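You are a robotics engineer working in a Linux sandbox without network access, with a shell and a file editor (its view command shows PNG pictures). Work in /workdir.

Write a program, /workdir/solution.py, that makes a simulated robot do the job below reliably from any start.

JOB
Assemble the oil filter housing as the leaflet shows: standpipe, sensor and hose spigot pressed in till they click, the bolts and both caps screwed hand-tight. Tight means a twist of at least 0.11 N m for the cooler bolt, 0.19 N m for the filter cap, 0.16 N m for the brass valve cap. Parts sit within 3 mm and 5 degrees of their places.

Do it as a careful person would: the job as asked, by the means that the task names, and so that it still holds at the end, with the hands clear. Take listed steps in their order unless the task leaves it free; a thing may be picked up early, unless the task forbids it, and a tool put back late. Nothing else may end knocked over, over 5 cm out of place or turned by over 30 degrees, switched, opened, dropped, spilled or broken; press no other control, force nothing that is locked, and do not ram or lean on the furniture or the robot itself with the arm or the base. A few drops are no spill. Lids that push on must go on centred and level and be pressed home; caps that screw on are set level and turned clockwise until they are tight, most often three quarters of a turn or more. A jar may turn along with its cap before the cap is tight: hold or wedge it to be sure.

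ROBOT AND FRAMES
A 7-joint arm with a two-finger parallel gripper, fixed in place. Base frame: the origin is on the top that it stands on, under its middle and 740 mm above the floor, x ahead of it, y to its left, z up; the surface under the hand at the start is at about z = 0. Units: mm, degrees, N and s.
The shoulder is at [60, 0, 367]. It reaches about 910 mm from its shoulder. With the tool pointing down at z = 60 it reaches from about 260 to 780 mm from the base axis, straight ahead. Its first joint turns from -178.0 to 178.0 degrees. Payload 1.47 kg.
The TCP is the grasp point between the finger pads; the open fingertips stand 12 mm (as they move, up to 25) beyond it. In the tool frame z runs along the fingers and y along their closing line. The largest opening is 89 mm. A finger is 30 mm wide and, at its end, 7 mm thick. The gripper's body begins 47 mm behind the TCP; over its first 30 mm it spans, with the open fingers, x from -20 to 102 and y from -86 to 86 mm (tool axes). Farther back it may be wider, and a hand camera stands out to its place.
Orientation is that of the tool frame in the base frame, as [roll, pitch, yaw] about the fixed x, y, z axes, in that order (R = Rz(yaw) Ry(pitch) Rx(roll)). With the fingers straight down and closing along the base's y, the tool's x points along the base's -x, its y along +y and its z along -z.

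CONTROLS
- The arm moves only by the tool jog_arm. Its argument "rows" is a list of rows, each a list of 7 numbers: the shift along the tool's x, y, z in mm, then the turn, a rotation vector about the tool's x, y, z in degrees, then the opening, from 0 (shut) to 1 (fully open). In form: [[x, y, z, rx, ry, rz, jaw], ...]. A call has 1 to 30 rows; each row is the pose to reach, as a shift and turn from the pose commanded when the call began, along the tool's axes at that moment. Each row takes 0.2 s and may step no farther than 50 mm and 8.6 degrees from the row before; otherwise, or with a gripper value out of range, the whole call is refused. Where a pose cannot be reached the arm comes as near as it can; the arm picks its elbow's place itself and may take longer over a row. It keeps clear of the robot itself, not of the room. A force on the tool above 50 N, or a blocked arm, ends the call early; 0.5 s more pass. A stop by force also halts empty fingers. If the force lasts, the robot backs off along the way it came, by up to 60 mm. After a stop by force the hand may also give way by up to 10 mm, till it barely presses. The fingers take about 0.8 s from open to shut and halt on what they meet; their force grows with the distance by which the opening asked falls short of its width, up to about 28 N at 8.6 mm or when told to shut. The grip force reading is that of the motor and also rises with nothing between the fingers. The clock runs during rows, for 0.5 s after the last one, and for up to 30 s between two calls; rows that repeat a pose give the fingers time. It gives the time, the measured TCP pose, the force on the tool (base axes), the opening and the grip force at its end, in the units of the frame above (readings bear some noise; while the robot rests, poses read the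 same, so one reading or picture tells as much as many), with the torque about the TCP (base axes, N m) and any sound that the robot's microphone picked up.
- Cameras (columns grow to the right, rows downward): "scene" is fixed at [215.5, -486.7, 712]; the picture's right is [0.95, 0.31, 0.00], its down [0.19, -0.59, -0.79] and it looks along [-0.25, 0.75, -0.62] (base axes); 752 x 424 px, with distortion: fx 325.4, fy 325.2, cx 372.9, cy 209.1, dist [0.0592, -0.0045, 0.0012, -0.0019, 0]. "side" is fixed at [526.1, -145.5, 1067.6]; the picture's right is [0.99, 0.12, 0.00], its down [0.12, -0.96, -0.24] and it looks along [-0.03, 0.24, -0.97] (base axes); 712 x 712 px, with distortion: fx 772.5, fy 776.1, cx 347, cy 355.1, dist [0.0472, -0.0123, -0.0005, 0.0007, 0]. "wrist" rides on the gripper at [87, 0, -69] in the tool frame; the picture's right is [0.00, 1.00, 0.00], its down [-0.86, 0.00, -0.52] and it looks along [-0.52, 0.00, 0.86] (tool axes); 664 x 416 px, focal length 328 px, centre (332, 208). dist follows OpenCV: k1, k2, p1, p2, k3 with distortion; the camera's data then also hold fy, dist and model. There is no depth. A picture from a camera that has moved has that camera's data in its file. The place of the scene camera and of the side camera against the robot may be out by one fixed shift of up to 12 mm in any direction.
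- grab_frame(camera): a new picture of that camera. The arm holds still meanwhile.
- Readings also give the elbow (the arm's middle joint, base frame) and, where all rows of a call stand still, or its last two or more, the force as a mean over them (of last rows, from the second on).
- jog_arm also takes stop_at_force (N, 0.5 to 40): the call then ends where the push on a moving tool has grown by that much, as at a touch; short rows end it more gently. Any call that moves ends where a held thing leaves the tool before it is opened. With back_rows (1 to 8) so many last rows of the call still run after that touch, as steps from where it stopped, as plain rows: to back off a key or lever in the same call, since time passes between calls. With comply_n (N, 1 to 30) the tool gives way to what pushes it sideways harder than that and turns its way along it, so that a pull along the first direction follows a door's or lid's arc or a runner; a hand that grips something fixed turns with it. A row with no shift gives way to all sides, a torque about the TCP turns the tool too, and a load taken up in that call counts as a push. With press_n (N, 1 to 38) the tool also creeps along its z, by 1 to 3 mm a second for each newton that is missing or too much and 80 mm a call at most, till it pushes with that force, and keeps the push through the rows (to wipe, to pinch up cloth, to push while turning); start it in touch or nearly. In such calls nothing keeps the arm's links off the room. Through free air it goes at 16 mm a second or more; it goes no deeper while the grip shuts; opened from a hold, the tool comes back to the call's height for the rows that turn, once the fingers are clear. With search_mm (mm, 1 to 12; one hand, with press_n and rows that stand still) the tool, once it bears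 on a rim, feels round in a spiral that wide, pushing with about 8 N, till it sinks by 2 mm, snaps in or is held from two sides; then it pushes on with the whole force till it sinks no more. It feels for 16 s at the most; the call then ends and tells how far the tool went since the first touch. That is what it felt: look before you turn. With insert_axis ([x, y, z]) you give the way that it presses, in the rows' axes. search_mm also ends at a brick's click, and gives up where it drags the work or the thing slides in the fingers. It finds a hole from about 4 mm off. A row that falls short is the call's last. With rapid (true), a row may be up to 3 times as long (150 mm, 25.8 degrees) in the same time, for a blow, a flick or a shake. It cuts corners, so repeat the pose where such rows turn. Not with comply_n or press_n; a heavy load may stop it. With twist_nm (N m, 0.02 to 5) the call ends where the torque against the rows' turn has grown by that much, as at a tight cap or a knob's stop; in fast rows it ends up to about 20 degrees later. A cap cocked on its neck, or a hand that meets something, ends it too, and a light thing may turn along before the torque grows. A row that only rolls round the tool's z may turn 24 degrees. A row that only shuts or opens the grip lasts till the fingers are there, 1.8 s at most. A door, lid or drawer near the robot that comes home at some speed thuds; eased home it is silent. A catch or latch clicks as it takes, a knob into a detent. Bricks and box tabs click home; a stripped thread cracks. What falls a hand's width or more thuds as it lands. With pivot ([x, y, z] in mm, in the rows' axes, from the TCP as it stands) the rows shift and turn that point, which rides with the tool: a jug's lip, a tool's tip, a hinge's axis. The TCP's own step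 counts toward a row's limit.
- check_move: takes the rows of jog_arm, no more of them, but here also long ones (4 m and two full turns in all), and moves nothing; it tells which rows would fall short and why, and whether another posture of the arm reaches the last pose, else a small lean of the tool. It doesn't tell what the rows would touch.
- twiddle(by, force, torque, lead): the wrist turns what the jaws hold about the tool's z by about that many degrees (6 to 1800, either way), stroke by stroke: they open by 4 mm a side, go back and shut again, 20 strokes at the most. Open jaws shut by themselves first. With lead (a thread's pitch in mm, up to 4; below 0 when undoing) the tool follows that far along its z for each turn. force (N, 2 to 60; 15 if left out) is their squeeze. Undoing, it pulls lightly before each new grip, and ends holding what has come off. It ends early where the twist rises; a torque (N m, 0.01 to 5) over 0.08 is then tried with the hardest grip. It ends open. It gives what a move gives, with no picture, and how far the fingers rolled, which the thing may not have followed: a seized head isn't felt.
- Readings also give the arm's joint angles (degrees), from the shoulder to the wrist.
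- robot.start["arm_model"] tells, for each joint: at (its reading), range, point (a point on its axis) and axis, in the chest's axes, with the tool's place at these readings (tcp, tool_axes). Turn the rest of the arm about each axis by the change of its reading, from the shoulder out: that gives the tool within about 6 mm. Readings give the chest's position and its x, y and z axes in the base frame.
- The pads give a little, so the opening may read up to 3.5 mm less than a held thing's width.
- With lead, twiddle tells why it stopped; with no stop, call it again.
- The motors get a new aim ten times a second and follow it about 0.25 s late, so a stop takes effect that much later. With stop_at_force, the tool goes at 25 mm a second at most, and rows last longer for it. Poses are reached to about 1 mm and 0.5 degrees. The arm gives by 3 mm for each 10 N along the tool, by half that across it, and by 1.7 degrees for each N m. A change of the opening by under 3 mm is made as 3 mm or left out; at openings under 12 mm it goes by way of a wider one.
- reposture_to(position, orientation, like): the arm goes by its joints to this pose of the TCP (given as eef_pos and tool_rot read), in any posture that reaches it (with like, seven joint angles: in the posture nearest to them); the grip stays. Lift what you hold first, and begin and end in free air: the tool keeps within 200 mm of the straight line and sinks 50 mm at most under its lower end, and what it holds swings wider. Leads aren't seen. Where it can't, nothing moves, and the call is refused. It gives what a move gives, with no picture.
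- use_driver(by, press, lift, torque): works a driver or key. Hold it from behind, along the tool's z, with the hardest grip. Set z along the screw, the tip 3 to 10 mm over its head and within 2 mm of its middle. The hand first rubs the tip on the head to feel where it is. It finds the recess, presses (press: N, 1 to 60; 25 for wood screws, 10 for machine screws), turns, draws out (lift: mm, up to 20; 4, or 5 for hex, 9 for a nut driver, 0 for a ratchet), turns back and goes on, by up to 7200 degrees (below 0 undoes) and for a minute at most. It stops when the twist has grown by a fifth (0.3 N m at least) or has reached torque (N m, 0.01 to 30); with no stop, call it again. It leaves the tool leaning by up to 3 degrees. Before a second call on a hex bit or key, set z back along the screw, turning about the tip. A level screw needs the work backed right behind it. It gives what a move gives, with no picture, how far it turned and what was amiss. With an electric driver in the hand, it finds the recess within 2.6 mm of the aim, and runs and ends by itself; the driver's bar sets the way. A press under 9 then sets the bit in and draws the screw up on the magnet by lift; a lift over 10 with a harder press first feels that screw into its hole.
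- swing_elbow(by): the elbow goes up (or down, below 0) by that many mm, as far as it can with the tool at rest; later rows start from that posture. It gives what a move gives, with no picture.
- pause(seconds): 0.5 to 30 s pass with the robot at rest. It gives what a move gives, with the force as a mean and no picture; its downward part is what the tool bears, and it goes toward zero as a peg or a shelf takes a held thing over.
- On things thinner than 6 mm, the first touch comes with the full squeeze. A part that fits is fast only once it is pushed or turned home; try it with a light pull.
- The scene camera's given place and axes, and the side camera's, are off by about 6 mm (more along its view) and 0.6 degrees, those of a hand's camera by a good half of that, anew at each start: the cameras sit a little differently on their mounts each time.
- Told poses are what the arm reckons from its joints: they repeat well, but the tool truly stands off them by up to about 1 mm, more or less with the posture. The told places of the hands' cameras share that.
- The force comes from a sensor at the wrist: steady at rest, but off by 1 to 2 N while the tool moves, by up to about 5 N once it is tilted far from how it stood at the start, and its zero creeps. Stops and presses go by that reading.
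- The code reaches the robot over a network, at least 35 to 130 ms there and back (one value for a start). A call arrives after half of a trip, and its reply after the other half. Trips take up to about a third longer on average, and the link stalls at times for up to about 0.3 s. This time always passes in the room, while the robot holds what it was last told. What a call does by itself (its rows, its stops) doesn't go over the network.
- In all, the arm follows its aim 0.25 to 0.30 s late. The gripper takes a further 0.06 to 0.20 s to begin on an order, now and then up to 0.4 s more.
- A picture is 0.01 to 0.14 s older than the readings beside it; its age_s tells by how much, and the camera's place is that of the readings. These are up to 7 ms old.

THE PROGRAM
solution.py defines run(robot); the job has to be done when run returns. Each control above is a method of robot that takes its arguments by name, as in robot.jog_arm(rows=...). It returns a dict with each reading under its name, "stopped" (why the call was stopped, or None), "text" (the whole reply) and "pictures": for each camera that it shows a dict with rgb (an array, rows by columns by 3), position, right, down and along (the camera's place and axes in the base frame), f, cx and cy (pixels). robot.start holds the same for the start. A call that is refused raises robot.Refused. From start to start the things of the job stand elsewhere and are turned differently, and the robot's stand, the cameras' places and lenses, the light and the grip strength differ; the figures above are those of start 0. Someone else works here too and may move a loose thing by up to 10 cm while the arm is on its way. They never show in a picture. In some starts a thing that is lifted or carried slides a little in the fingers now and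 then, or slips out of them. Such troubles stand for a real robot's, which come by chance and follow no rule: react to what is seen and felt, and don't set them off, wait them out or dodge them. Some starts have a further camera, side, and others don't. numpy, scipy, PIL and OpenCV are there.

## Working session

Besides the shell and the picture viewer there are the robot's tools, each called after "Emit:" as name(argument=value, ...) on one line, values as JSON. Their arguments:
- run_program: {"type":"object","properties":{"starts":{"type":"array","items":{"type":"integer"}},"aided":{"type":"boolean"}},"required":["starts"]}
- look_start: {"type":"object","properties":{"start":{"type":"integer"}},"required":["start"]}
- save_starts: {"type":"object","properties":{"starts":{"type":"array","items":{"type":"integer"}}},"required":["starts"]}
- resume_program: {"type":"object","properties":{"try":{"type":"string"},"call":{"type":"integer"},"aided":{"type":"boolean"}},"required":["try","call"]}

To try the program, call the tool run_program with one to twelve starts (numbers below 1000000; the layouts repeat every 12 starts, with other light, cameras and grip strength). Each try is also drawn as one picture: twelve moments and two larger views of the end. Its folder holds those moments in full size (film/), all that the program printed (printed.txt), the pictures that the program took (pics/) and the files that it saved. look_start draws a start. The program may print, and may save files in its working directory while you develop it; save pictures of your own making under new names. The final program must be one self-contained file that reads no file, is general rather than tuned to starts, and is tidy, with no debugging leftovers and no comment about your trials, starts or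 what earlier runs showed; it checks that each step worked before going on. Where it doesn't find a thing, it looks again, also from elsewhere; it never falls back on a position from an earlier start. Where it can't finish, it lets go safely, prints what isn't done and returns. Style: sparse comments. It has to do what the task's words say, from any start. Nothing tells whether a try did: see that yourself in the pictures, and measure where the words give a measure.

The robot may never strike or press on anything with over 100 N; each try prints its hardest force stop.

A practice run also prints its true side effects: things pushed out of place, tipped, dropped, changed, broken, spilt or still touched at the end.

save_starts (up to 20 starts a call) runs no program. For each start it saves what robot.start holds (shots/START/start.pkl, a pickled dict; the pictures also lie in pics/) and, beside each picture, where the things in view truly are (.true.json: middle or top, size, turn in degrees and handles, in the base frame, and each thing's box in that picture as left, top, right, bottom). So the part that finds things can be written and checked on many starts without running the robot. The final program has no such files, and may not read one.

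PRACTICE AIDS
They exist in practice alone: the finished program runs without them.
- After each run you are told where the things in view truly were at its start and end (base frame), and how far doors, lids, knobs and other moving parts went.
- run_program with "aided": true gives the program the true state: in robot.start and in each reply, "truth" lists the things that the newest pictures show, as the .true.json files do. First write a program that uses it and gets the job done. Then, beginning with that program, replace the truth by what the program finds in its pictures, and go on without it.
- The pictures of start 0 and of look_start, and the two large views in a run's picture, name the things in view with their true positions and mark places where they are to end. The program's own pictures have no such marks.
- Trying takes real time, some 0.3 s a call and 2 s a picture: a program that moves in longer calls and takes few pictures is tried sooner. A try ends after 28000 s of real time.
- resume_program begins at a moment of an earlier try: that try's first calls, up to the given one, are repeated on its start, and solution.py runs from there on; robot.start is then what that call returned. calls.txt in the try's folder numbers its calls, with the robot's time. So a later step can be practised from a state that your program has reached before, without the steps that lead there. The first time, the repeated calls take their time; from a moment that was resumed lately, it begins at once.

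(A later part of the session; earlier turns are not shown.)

```bash
cd /workdir && cat src/e_parts.py | sed -n 1,250p
```

```text
# ---------------------------------------------------------------- finding the parts

# The map in which a part stands out, up to each height along its axis.
LOOKS = {
    "orange seal": [(14, "orange")], "green seal": [(14, "green")], "spring": [(19, "blue")],
    "piston": [(28, "light?")], "brass cap": [(44, "yellow")], "filter": [(72, "dark")], "filter cap": [(80, "dark?")],
    "bolt": [(30, "dark?")], "spigot": [(48, "dark?")], "standpipe": [(84, "light")],
    "sensor": [(14.3, "yellow"), (23.8, "light?"), (42, "purple")],
}

# Bands seen across a part: height along the axis, radius, map, and the way along the axis in which it falls.
BANDS = {
    "sensor": [(23.8, 9.1, "purple", -1)],
    "spigot": [(5.6, 7.9, "orange", -1), (8.4, 7.9, "orange", 1)],
}

# The spot by which a part is first noticed: map, radius, height along the axis, least contrast.
SIGNS = {
    "cooler": ("light", 30, 40, 0.12), "filter cap": ("dark", 30, 40, 0.08), "filter": ("yellow", 22, 40, 0.05),
    "standpipe": ("light", 11, 42, 0.1), "brass cap": ("yellow", 13, 22, 0.08), "sensor": ("purple", 9, 33, 0.06),
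    "orange seal": ("orange", 10, 10, 0.08), "green seal": ("green", 9, 10, 0.06), "spring": ("blue", 7, 12, 0.06),
    "spigot": ("dark", 10, 26, 0.07), "piston": ("grey", 7, 20, 0.04), "bolt": ("dark", 7, 19, 0.035),
}

# How far the axis points up when a part lies on its side.
LYING = {"bolt": 0, "sensor": -6.8, "spigot": -7, "standpipe": -4.3, "filter cap": -4, "piston": 0, "spring": 0,
         "brass cap": -2, "filter": 0, "orange seal": 0, "green seal": 0}
USUALLY_LYING = ("bolt", "sensor", "spigot", "standpipe", "filter cap")
REVERSIBLE = ("orange seal", "green seal", "spring", "filter")
FAINT = {"light": 0.014, "dark": 0.014, "blue": 0.08, "grey": 0.015}
BORES = {"orange seal": 7.0, "green seal": 5.0, "filter": 10.7}


def look_at(kind, height):
    return next((look for top, look in LOOKS[kind] if height <= top), LOOKS[kind][-1][1])


@functools.lru_cache(maxsize=None)
def round_outline(kind, rise, distance):
    """The outline of a round part for an eye in its x-z plane, that far and that high from its middle."""
    profile = np.array(PROFILES[kind], float)
    size = np.hypot(profile[-1, 0], 2 * profile[:, 1].max())
    eye = heading(0, rise) * distance + UP * profile[-1, 0] / 2
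    spacing, off = np.sqrt(size) / 3.6, eye[0] + 1e-6
    rows = []
    for (s0, r0), (s1, r1) in zip(profile, profile[1:]):
        cosine = (r0 + (r1 - r0) / max(s1 - s0, 1e-6) * (eye[2] - s0)) / off
        count = int((s1 - s0) / spacing)
        for side in (-1, 1) if count and abs(cosine) < 1 else ():
            out = heading(side * np.degrees(np.arccos(cosine)))
            a, b = out * r0 + UP * s0, out * r1 + UP * s1
            rows += [(a + t * (b - a), unit(b - a), out, (s0 + s1) / 2) for t in (np.arange(count) + 0.5) / count]
    for i, (s, r) in enumerate(profile):
        upper = i == len(profile) - 1 or (i > 0 and profile[i + 1, 1] < r)
        if upper or i == 0 or profile[i - 1, 1] < r:
            way = 1 if upper else -1
            rows += [(out * r + UP * s, np.cross(UP, out), out + way * UP, s - way * 0.1)
                     for out in ring(int(2 * np.pi * r / spacing / 1.3))]
    points, tangents, outward, heights = (np.array(a) for a in zip(*rows))
    sight = unit(points - eye)
    normals = unit(np.cross(tangents, sight))
    normals *= np.sign((normals * outward).sum(1))[:, None]
    ray = (points + normals * 0.7)[:, None] + sight[:, None] * np.linspace(-size, size, 121)[:, None] * 0.7
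    inside = np.hypot(ray[..., 0], ray[..., 1]) < np.interp(ray[..., 2], *profile.T, left=-1, right=-1)
    keep = ~inside.any(1) & (np.abs((tangents * sight).sum(1)) < 0.93)
    outline = Outline(points, tangents, normals, [look_at(kind, s) for s in heights]).only(keep)
    for s, r, look, way in BANDS.get(kind, ()):
        out = np.array([heading(a) for a in np.linspace(-50, 50, 9)])
        if abs(eye[2] - s) < off:
            outline += Outline(out * r + UP * s, np.cross(UP, out), way * UP, look)
    if kind == "filter" and abs(eye[2] - 36) > 36 + off / 3:
        outline += circle(UP * (72 if eye[2] > 36 else 0), BORES[kind], "dark?", 16)
    return outline


def cooler_outline(eye):
    holes = [circle((x, y, FLANGE), 4.6, "dark", 12) for x, y, _ in HOLES["bolt"]]
    (a, b), (c, d) = COOLER_PLATE, COOLER_BLOCK
    outline = join(holes + [rectangle((-a, -b), (a, b), FLANGE, "light"), rectangle((-c, -d), (c, d), COOLER_TOP, "light")])
    return outline.only(~hidden(outline.points, eye, Part("cooler", (0, 0, 0), np.eye(3)).solids()[1:]))


def outline_of(kind):
    def outline_for(view, pos, R):
        eye = (view.eye - pos) @ R
        if kind == "cooler":
            return cooler_outline(eye)
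        eye = eye - UP * PROFILES[kind][-1][0] / 2
        o = round_outline(kind, 3 * round(30 - angle(eye, UP) / 3), 1.15 ** round(np.log(norm(eye)) / np.log(1.15)))
        if kind == "piston" and R[2, 2] > 0.9 and abs(pos[2] - RACK_TOP) < 9:
            # Its polished side mirrors the wood; only the shoulder and the stub stand out.
            o = o.only(o.points[:, 2] > 20.5) + circle(UP * 20, 7, "grey")
            o = Outline(o.points, o.tangents, o.outward, "grey").only((o.points[:, 0] > -5.5) | (o.points[:, 2] > 20.5))
        T = about(UP, yaw_of(eye)).T
        return Outline(o.points @ T, o.tangents @ T, o.outward @ T, o.looks)
    return outline_for


def resting(kind, point, height, R, floor):
    """The part on a floor, with the place at that height along its axis over the point."""
    drop = 0.0
    if kind != "cooler":
        drop = min(s * R[2, 2] - r * np.sqrt(max(0.0, 1 - R[2, 2] ** 2)) for s, r in PROFILES[kind])
    pos = point - R[:, 2] * height
    return Part(kind, (pos[0], pos[1], floor - drop), R)


def settled(part):
    """The part as it comes to rest when it is let go on the bench."""
    if part.lying:
        R = frame(heading(yaw_of(part.axis), LYING[part.kind]), UP)
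    else:
        R = swing(part.axis, UP * np.sign(part.axis[2])) @ part.R
    return resting(part.kind, part.middle, part.length / 2, R, 0)


def attitudes(kind, unusual):
    """The ways in which a part may be turned."""
    if kind == "cooler":
        return [turn(UP * yaw) for yaw in range(0, 180, 6)]
    step = 15 if PROFILES[kind][-1][0] < 45 else 10
    lying = [frame(heading(yaw, LYING[kind]), UP) for yaw in range(0, 360, step)]
    if unusual:
        return lying + [np.eye(3)] + [turn(EX * 180)] * (kind not in REVERSIBLE)
    return lying if kind in USUALLY_LYING else [np.eye(3)]


def slopes(view, look, scale):
    """The directions in which a map falls, shortened where it falls little."""
    image = blur(view.map(look), 0.8 * scale) - blur(view.map(look), 3.5 * scale)
    x, y = (cv2.Sobel(image, cv2.CV_32F, *order, scale=-scale / 8) for order in ((1, 0), (0, 1)))
    size = np.sqrt(x * x + y * y + FAINT.get(look, 0.03) ** 2)
    return cv2.merge([x / size, y / size])


def agreement(view, outline, pixels, normals, scale):
    """How well the picture falls along each normal at the pixels, from 0 to 1."""
    out = np.zeros(pixels.shape[:-1], np.float32)
    u, v = np.moveaxis(np.clip(pixels.round().astype(int), 0, view.size - 1), -1, 0)
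    for look in set(outline.looks):
        i = outline.looks == look
        g = slopes(view, look.rstrip("?"), scale)[v[..., i], u[..., i]]
        along = (g * normals[i]).sum(-1)
        value = along * along / (norm(g) + 1e-6)
        out[..., i] = np.where(along > 0, value, value * 0.75 * look.endswith("?"))
    return out


def search(view, part, reach, solids):
    """The part shifted to where its outline best matches the picture, with that match as its score."""
    full = outline_of(part.kind)(view, part.pos, part.R)
    outline = visible(view, full, part.pos, part.R, solids)
    if len(outline) < max(8, 0.4 * len(full)):
        return part
    scale = 1 if part.length < 60 and part.radius < 20 else 2
    step = max(1.3 * scale * norm(part.pos - view.eye) / view.focal[0], reach / 12)
    shifts = level_grid((-reach, -reach), (reach + step / 2, reach + step / 2), step, 0).reshape(-1, 3)
    pixels, normals = outline.seen(view, part.pos, part.R)
    moves = view.project(part.middle + shifts) - view.project(part.middle)
    score = agreement(view, outline, pixels + moves[:, None], normals, scale).sum(1) / (len(outline) * 0.75 + len(full) * 0.25)
    found = part.moved(part.pos + shifts[score.argmax()], part.R)
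    found.score = float(score.max())
    return found


def rating(view, part, solids):
    """How well a picture bears a part out, and the share of its outline that the picture shows."""
    full = outline_of(part.kind)(view, part.pos, part.R)
    outline = visible(view, full, part.pos, part.R, solids)
    if len(outline) < 8:
        return 0.0, 0.0
    pixels, normals = outline.seen(view, part.pos, part.R)
    near = pixels + np.array([-1.0, 0.0, 1.0])[:, None, None] * normals
    agrees = agreement(view, outline, near, normals, 1).max(0)
    score = agrees.mean()
    if part.kind == "bolt":
        # A dark strip matches a bolt's sides too, but not all round, and as well when shifted.
        along = view.project(part.middle + part.axis) - view.project(part.middle)
        shifted = np.mean([agreement(view, outline, near + along * s, normals, 1).max(0).mean() for s in (-14, -9, 9, 14)])
        x, y = unit(along)
        sides = np.maximum(0, normals @ np.array([(x, -x, y, -y), (y, -y, -x, x)])) ** 2
        score = np.prod((agrees @ sides + score / 2) / (sides.sum(0) + 0.5)) ** 0.25 - 0.35 * (shifted - 0.47)
    return float(score), len(outline) / len(full)


def refine(views, part, solids, lift=1.0, pitch=0.1, widths=(4, 2.5, 1.5, 1.2)):
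    """Fit a part's pose to pictures; lift and pitch tell how far its height and slope may be off."""
    middle = part.middle
    level = np.cross(UP, part.axis)
    level = unit(level) if norm(level) > 0.3 else EX
    upright = abs(part.axis[2]) > 0.95

    def pose_of(x):
        R = turn(UP * x[3]) @ turn(level * x[4] + np.cross(UP, level) * x[5]) @ part.R
        return middle + x[:3] - R[:, 2] * part.length / 2, R

    x = fit_outline(views, outline_of(part.kind), pose_of, (4, 4, 0.02 if upright else lift, 8, pitch, pitch if upright else 0.01), widths, solids)
    found = part.moved(*pose_of(x))
    rated = np.array([rating(v, found, solids) for v in views])
    found.score = float(rated[:, 0] @ rated[:, 1] / max(rated[:, 1].sum(), 0.7))
    return found


def notice(view, kind, world, centre, reach, floors, most):
    """The strongest spots of a part's look within reach of a point, as points on their floors."""
    look, radius, _, least = SIGNS[kind]
    height = {"cooler": 40, "filter": 40, "filter cap": 32}.get(kind, 10)
    solids, found = world.solids(), []
    for floor in floors:
        middle, span = (centre, reach) if floor == 0 else (world.rack.at([81, 78, 0]) if floor == RACK_TOP else world.housing.origin, 170)
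        grid = level_grid(middle - span - 40, middle + span + 40, radius / 3, floor + height)
        image, seen = view.flatten(view.map(look), grid)
        image = blur(image, 2.4)
        xx, yy, xy = (cv2.Sobel(image, cv2.CV_32F, *order) * 2.9 for order in ((2, 0), (0, 2), (1, 1)))
        strength = np.sqrt(np.maximum(0, xx * yy - xy * xy)) * np.where(xx < 0, 1.0, 0.6 * (kind == "bolt")) * seen
        peak = (strength >= cv2.dilate(strength, np.ones((7, 7)))) & (strength > least)
        points, strength = grid[peak], strength[peak]
        keep = (norm((points - centre)[:, :2]) < reach) & (norm(points - view.eye) < 500)
        points, strength = points[keep], strength[keep]
        if not len(points):
            continue
        keep = (clearance(points, 0.0, solids) > min(radius * 0.4, height - 9)) & ~hidden(points + UP * 4, view.eye, solids)
        for point, value in zip(points[keep], strength[keep]):
            under = world.floor(point)
            if abs(under - floor) < 2 or (under, floor) == (LEDGE, 0):
                found.append((value, np.array([point[0], point[1], under])))
    return [point for _, point in sorted(found, key=lambda f: -f[0])[:most]]


def candidates(view, kind, world, centre, reach, unusual=False):
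    """The likeliest poses of a kind of part in one picture, best first."""
    _, radius, height, _ = SIGNS[kind]
    solids, out = world.solids(), []
    floors = (0, RACK_TOP, DECK) if unusual else (0, RACK_TOP) if kind in RACK_SEATS else (0,)
    if unusual and world.fitted("cooler"):
        floors += (DECK + FLANGE, DECK + COOLER_TOP)
    for point in notice(view, kind, world, centre, reach, floors, 14 if kind == "bolt" else 5):
        near = [s for s in solids if s.distance(point + UP * 10) < 130]
        span = {"standpipe": 38, "spigot": 14, "cooler": 50, "filter cap": 26, "filter": 26}.get(kind, 10)
        tried = []
        for R in attitudes(kind, unusual):
            floor = point[2] - 5 * (point[2] == RACK_TOP and kind in ("piston", "spring") and R[2, 2] > 0.9)
            tried.append(search(view, resting(kind, point, height, R, floor), span, ()))
        best = max(tried, key=lambda p: p.score)
        if best.score > 0.3:
            out.append(refine([view], best, near, widths=(3, 2, 1.5)))
    return sorted(out, key=lambda p: -p.score)
```

```bash
cd /workdir && grep -oh "heard: [^|]*" runs/02[5-8]*/trace.txt | sort | uniq -c; cat src/c_motion.py | sed -n 1,215p
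```

```text
     30 heard: snap
      2 heard: thud


# ---------------------------------------------------------------- the arm's shape and paths

# The arm with all joints at zero.
JOINT_POINTS = np.array([[60, 0, 367], [60, 0, 367], [60, 0, 660], [112.5, 0, 660],
                         [35, 0, 1002.5], [35, 0, 1002.5], [-41, 0, 1099.5]])
JOINT_AXES = np.array([UP, EY, UP, EY, UP, EY, UP])
TCP_AT_ZERO = np.array([-41, 0, 1249.5])
TOOL_AT_ZERO = np.diag([-1.0, -1.0, 1.0])
JOINT_LOW = np.array([-171, -110, -168, 27, -168, -55, -168.0])
JOINT_HIGH = np.array([171, 112, 168, 173, 168, 128, 168.0])
SHOULDER = JOINT_POINTS[0]
OPEN = 88.8
CAMERA_AT = np.array([87.0, 0.0, -69.0])
CAMERA_AXES = frame((-0.517, 0, 0.856), EY)

# Link, ball centre with all joints at zero, radius.
ARM_BALLS = np.array([
    (0, 60, -25, 367, 60), (0, 60, 25, 367, 60),
    (1, 60, 85, 367, 60), (1, 60, 90, 425, 54), (1, 60, 75, 480, 54), (1, 60, 20, 510, 54), (1, 60, 0, 550, 52),
    (2, 70, 0, 595, 52), (2, 112, 30, 660, 58), (2, 112, -15, 660, 58), (2, 95, 25, 625, 54),
    (3, 112, -70, 660, 58), (3, 75, -75, 700, 50), (3, 38, -65, 738, 52), (3, 35, 0, 738, 54),
    (3, 35, 0, 780, 50), (3, 35, 0, 820, 50),
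    (4, 35, 0, 850, 49), (4, 35, -35, 885, 43), (4, 35, -60, 922, 40), (4, 35, -62, 962, 42), (4, 35, -55, 1002, 50),
    (5, 35, -10, 1002, 52), (5, 35, 28, 1002, 52), (5, -5, 8, 1002, 52), (5, -43, 0, 995, 53),
    (5, -41, 0, 1035, 47), (5, -41, 0, 1068, 44),
], float)
ARM_LINKS = ARM_BALLS[:, 0].astype(int)


def tip_of(gap):
    """How far the fingertips stand beyond the TCP."""
    return float(np.sqrt(55 ** 2 - (gap / 2 - 8.9) ** 2) - 30)


@functools.lru_cache(maxsize=256)
def finger_balls(gap):
    tip, inner = tip_of(gap), gap / 2
    out = [(x, inner + 3.5, tip - z, 3.5) for x in np.linspace(-12, 12, 5) for z in (3.5, 9, 15, 22, 30, 38)]
    out += [(x, inner + y, tip - 1, 1) for x in np.linspace(-14, 14, 5) for y in (1, 6)]
    out += [(x, inner + y, tip - z, 1) for x in (-14.5, 14.5) for y in (1, 6) for z in (5, 10, 16)]
    out += [(x, inner + 9, tip - z, 4.5) for x in (-6, 0, 6) for z in (15, 22, 29, 36)]
    out += [(x, inner + 8, tip - 45, 9) for x in (-8, 8)]
    knuckle = np.array([inner + 9, tip - 45])
    corner = np.array([np.interp(gap, (0, 27, OPEN), (44, 55, 76)), np.interp(gap, (0, 27, OPEN), (-50, -54, -75))])
    for share in (0.35, 0.7, 1.0):
        out.append((0, *(knuckle + share * (corner - knuckle)), 13))
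    out.append((0, *(corner + (40, -90)) / 2, 14))
    out = np.array(out)
    return np.vstack([out, out * (1, -1, 1, 1)])


BODY_BALLS = np.array(
    [(x, y, -57, 12) for x in (-10, 10) for y in (-38, -19, 0, 19, 38)]
    + [(x, y, z, 18) for x in (-18, 18) for y in (-35, -12, 12, 35) for z in (-72, -95)]
    + [(0, y, z, 40) for y in (-15, 15) for z in (-115, -140)]
    + [(0, 0, -172, 42), (0, -44, -168, 16)]
    + [(-47, y, z, 16) for y in (-9, 9) for z in (-89, -106)]
    + [(93, 0, -81, 25), (70, 0, -102, 14), (50, 0, -113, 14)], float)


def hand_balls(gap, load=None):
    """Balls of the hand in the tool's frame; load is a part with its pose in that frame."""
    out = [finger_balls(gap), BODY_BALLS]
    if load is not None:
        b = load.balls()
        out.append(np.column_stack([b[:, :3] @ load.R.T + load.pos, b[:, 3]]))
    return np.vstack(out)


def hand_clearance(p, R, balls, solids, limit=12.0):
    """The least clearance of the hand at each of several poses."""
    points = balls[:, :3] @ np.swapaxes(R, -1, -2) + p[..., None, :]
    return clearance(points, balls[:, 3], solids + [COLUMN], limit).min(-1)


def about(axis, degrees):
    a = np.radians(degrees)[..., None, None]
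    K = np.cross(np.eye(3), axis)
    return np.eye(3) + np.sin(a) * K + (1 - np.cos(a)) * (K @ K)


def links(q):
    """Turn and shift of each link from its place at zero, for rows of joint angles."""
    R, t = np.tile(np.eye(3), (len(q), 1, 1)), np.zeros((len(q), 3))
    turns, shifts = [], []
    for i in range(7):
        pivot = R @ JOINT_POINTS[i] + t
        R = R @ about(JOINT_AXES[i], q[:, i])
        t = pivot - R @ JOINT_POINTS[i]
        turns.append(R)
        shifts.append(t)
    return np.stack(turns, 1), np.stack(shifts, 1)


def tool_pose(q):
    R, t = links(np.atleast_2d(q))
    return R[:, 6] @ TCP_AT_ZERO + t[:, 6], R[:, 6] @ TOOL_AT_ZERO


def arm_points(R, t):
    return (R[:, ARM_LINKS] @ ARM_BALLS[:, 1:4, None])[..., 0] + t[:, ARM_LINKS]


def apart(a, b):
    """How far the arm beyond its shoulder stands from one posture in the other."""
    first, second = arm_points(*links(np.array([a, b])))
    return norm(first - second)[ARM_LINKS > 1].max()


def arm_clearance(q, solids, hand=None, limit=30.0):
    """The least clearance of the arm, and of the hand if given, for rows of joint angles."""
    R, t = links(q)
    points = arm_points(R, t)
    radii = ARM_BALLS[:, 4]
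    out = clearance(points, radii, solids, limit).min(1)
    low, far = ARM_LINKS < 2, ARM_LINKS > 3
    own = norm(points[:, far, None] - points[:, None, low]) - radii[far, None] - radii[low]
    out = np.minimum(out, own.min((1, 2)) + 14)
    out = np.minimum(out, (COLUMN.distance(points[:, far]) - radii[far]).min(1) + 6)
    p, T = R[:, 6] @ TCP_AT_ZERO + t[:, 6], R[:, 6] @ TOOL_AT_ZERO
    bulk = np.array([(93, 0, -81, 25), (0, 45, -65, 40), (0, -45, -65, 40), (0, 0, -120, 55), (0, 0, 0, 40)])
    near = ARM_LINKS < 4
    body = bulk[:, :3] @ np.swapaxes(T, 1, 2) + p[:, None]
    own = norm(body[:, :, None] - points[:, None, near]) - bulk[:, 3, None] - radii[near]
    out = np.minimum(out, own.min((1, 2)) + 5)
    return out if hand is None else np.minimum(out, hand_clearance(p, T, hand, solids, limit))


def postures(p, R, step=4.0):
    """The postures that reach each pose, sampled along joint 7: angles (n, k, 7) and cost (n, k)."""
    q7 = np.tile(np.arange(JOINT_LOW[6], JOINT_HIGH[6] + 1, step), 2)
    side = np.repeat([1.0, -1.0], len(q7) // 2)
    R6 = (R @ TOOL_AT_ZERO)[:, None] @ about(UP, -q7)
    span = p[:, None] - R6 @ (TCP_AT_ZERO - JOINT_POINTS[5]) - SHOULDER
    upper, fore = JOINT_POINTS[3] - SHOULDER, JOINT_POINTS[4] - JOINT_POINTS[3]
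    bend = (norm(span) ** 2 - upper @ upper - fore @ fore) / (2 * norm(upper) * norm(fore))
    q4 = np.arccos(np.clip(bend, -1, 1)) + np.arctan2(upper[0], upper[2]) - np.arctan2(fore[0], fore[2])
    s4, c4 = np.sin(q4), np.cos(q4)
    beta = np.arctan2(c4 * upper[0] - s4 * upper[2] + fore[0], s4 * upper[0] + c4 * upper[2] + fore[2])
    n, y6 = unit(span), R6[..., 1]
    along = (n * y6).sum(-1)
    across = y6 - along[..., None] * n
    sb, cb = np.sin(beta)[..., None], np.cos(beta)[..., None]
    c = -cb[..., 0] * along / (np.abs(sb[..., 0]) * np.maximum(norm(across), 1e-6))
    across = unit(across)
    m = c[..., None] * across + (side * np.sqrt(np.maximum(0, 1 - c * c)))[..., None] * np.cross(n, across)
    z4 = cb * n + np.abs(sb) * m
    x4 = (n - cb * z4) / sb
    y4 = np.cross(z4, x4)
    x3, z3 = c4[..., None] * x4 + s4[..., None] * z4, c4[..., None] * z4 - s4[..., None] * x4
    q5 = np.arctan2(-(y6 * x4).sum(-1), (y6 * y4).sum(-1))
    q6 = np.arctan2((R6[..., 2] * np.cross(y6, z4)).sum(-1), (R6[..., 2] * z4).sum(-1))
    both = []
    for s in (1, -1):
        both.append(np.stack([np.arctan2(s * z3[..., 1], s * z3[..., 0]), s * np.arccos(np.clip(z3[..., 2], -1, 1)),
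                              np.arctan2(s * y4[..., 2], -s * x3[..., 2]), q4, q5, q6,
                              np.broadcast_to(np.radians(q7), q4.shape)], -1))
    q = np.degrees(np.concatenate(both, 1))
    room = np.minimum(q - JOINT_LOW, JOINT_HIGH - q)
    valid = np.tile((np.abs(bend) < 1) & (np.abs(c) < 1), 2) & (room.min(-1) > 0)
    level = unit(np.cross(UP, n))
    swivel = np.tile(np.degrees(np.arccos(np.clip((y4 * level).sum(-1), -1, 1))), 2)
    cost = ((swivel / 45) ** 2 + (q[..., 2] / 90) ** 2 + (q[..., 4] / 130) ** 2
            + (np.maximum(0, 1 - room / (20, 20, 25, 14, 25, 20, 30)) ** 2).sum(-1) * 2)
    return q, np.where(valid, cost, np.inf)


def follow(q, p, R):
    """The postures nearest to rows of joint angles that reach the given poses, and their misses."""
    q = np.array(np.atleast_2d(q), float)
    for _ in range(7):
        T, t = links(q)
        tcp = T[:, 6] @ TCP_AT_ZERO + t[:, 6]
        error = np.hstack([(p - tcp) / 300, np.radians(turn_of(R @ np.swapaxes(T[:, 6] @ TOOL_AT_ZERO, 1, 2)))])
        axes = (T @ JOINT_AXES[:, :, None])[..., 0]
        arms = tcp[:, None] - (T @ JOINT_POINTS[:, :, None])[..., 0] - t
        J = np.concatenate([np.cross(axes, arms) / 300, axes], 2)
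        move = (J @ np.linalg.solve(np.swapaxes(J, 1, 2) @ J + 3e-4 * np.eye(6), error[..., None]))[..., 0]
        q += np.degrees(move * np.minimum(1, 0.3 / (np.abs(move).max(1, keepdims=True) + 1e-9)))
    return q, norm(error) * 300


def within_limits(q):
    return ((q > JOINT_LOW - 1) & (q < JOINT_HIGH + 1)).all(-1)


def travel(a, b):
    return norm((b - a) * (1, 1, 0.7, 0.8, 0.5, 0.5, 0.35))


def line_posture(points, R, solids, near=None, extra=None):
    """The best posture from which the tool can follow the points at one orientation.

    Returns the joint angles at each point and a cost, or None.
    """
    q, cost = (a[0] for a in postures(points[-1][None], R[None], 3.0))
    if near is not None:
        cost = cost + travel(near, q) / 200
    if extra is not None:
        cost = cost + extra(q)
    order = np.argsort(cost)[:min(70, np.isfinite(cost).sum())]
    if not len(order):
        return None
    q, cost = q[order], cost[order]
    room = arm_clearance(q, solids)
    keep = np.flatnonzero(room > 2)
    keep = keep[np.argsort((cost + (30 - room) / 15)[keep])[:12]]
    if not len(keep):
        return None
    chain, cost, room = [q[keep]], cost[keep], room[keep]
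    for p in points[-2::-1]:
        q, miss = follow(chain[0], p, R)
        cost = np.where((miss < 1) & within_limits(q), cost + (np.abs(q - chain[0]).max(1) / 40) ** 2, np.inf)
```

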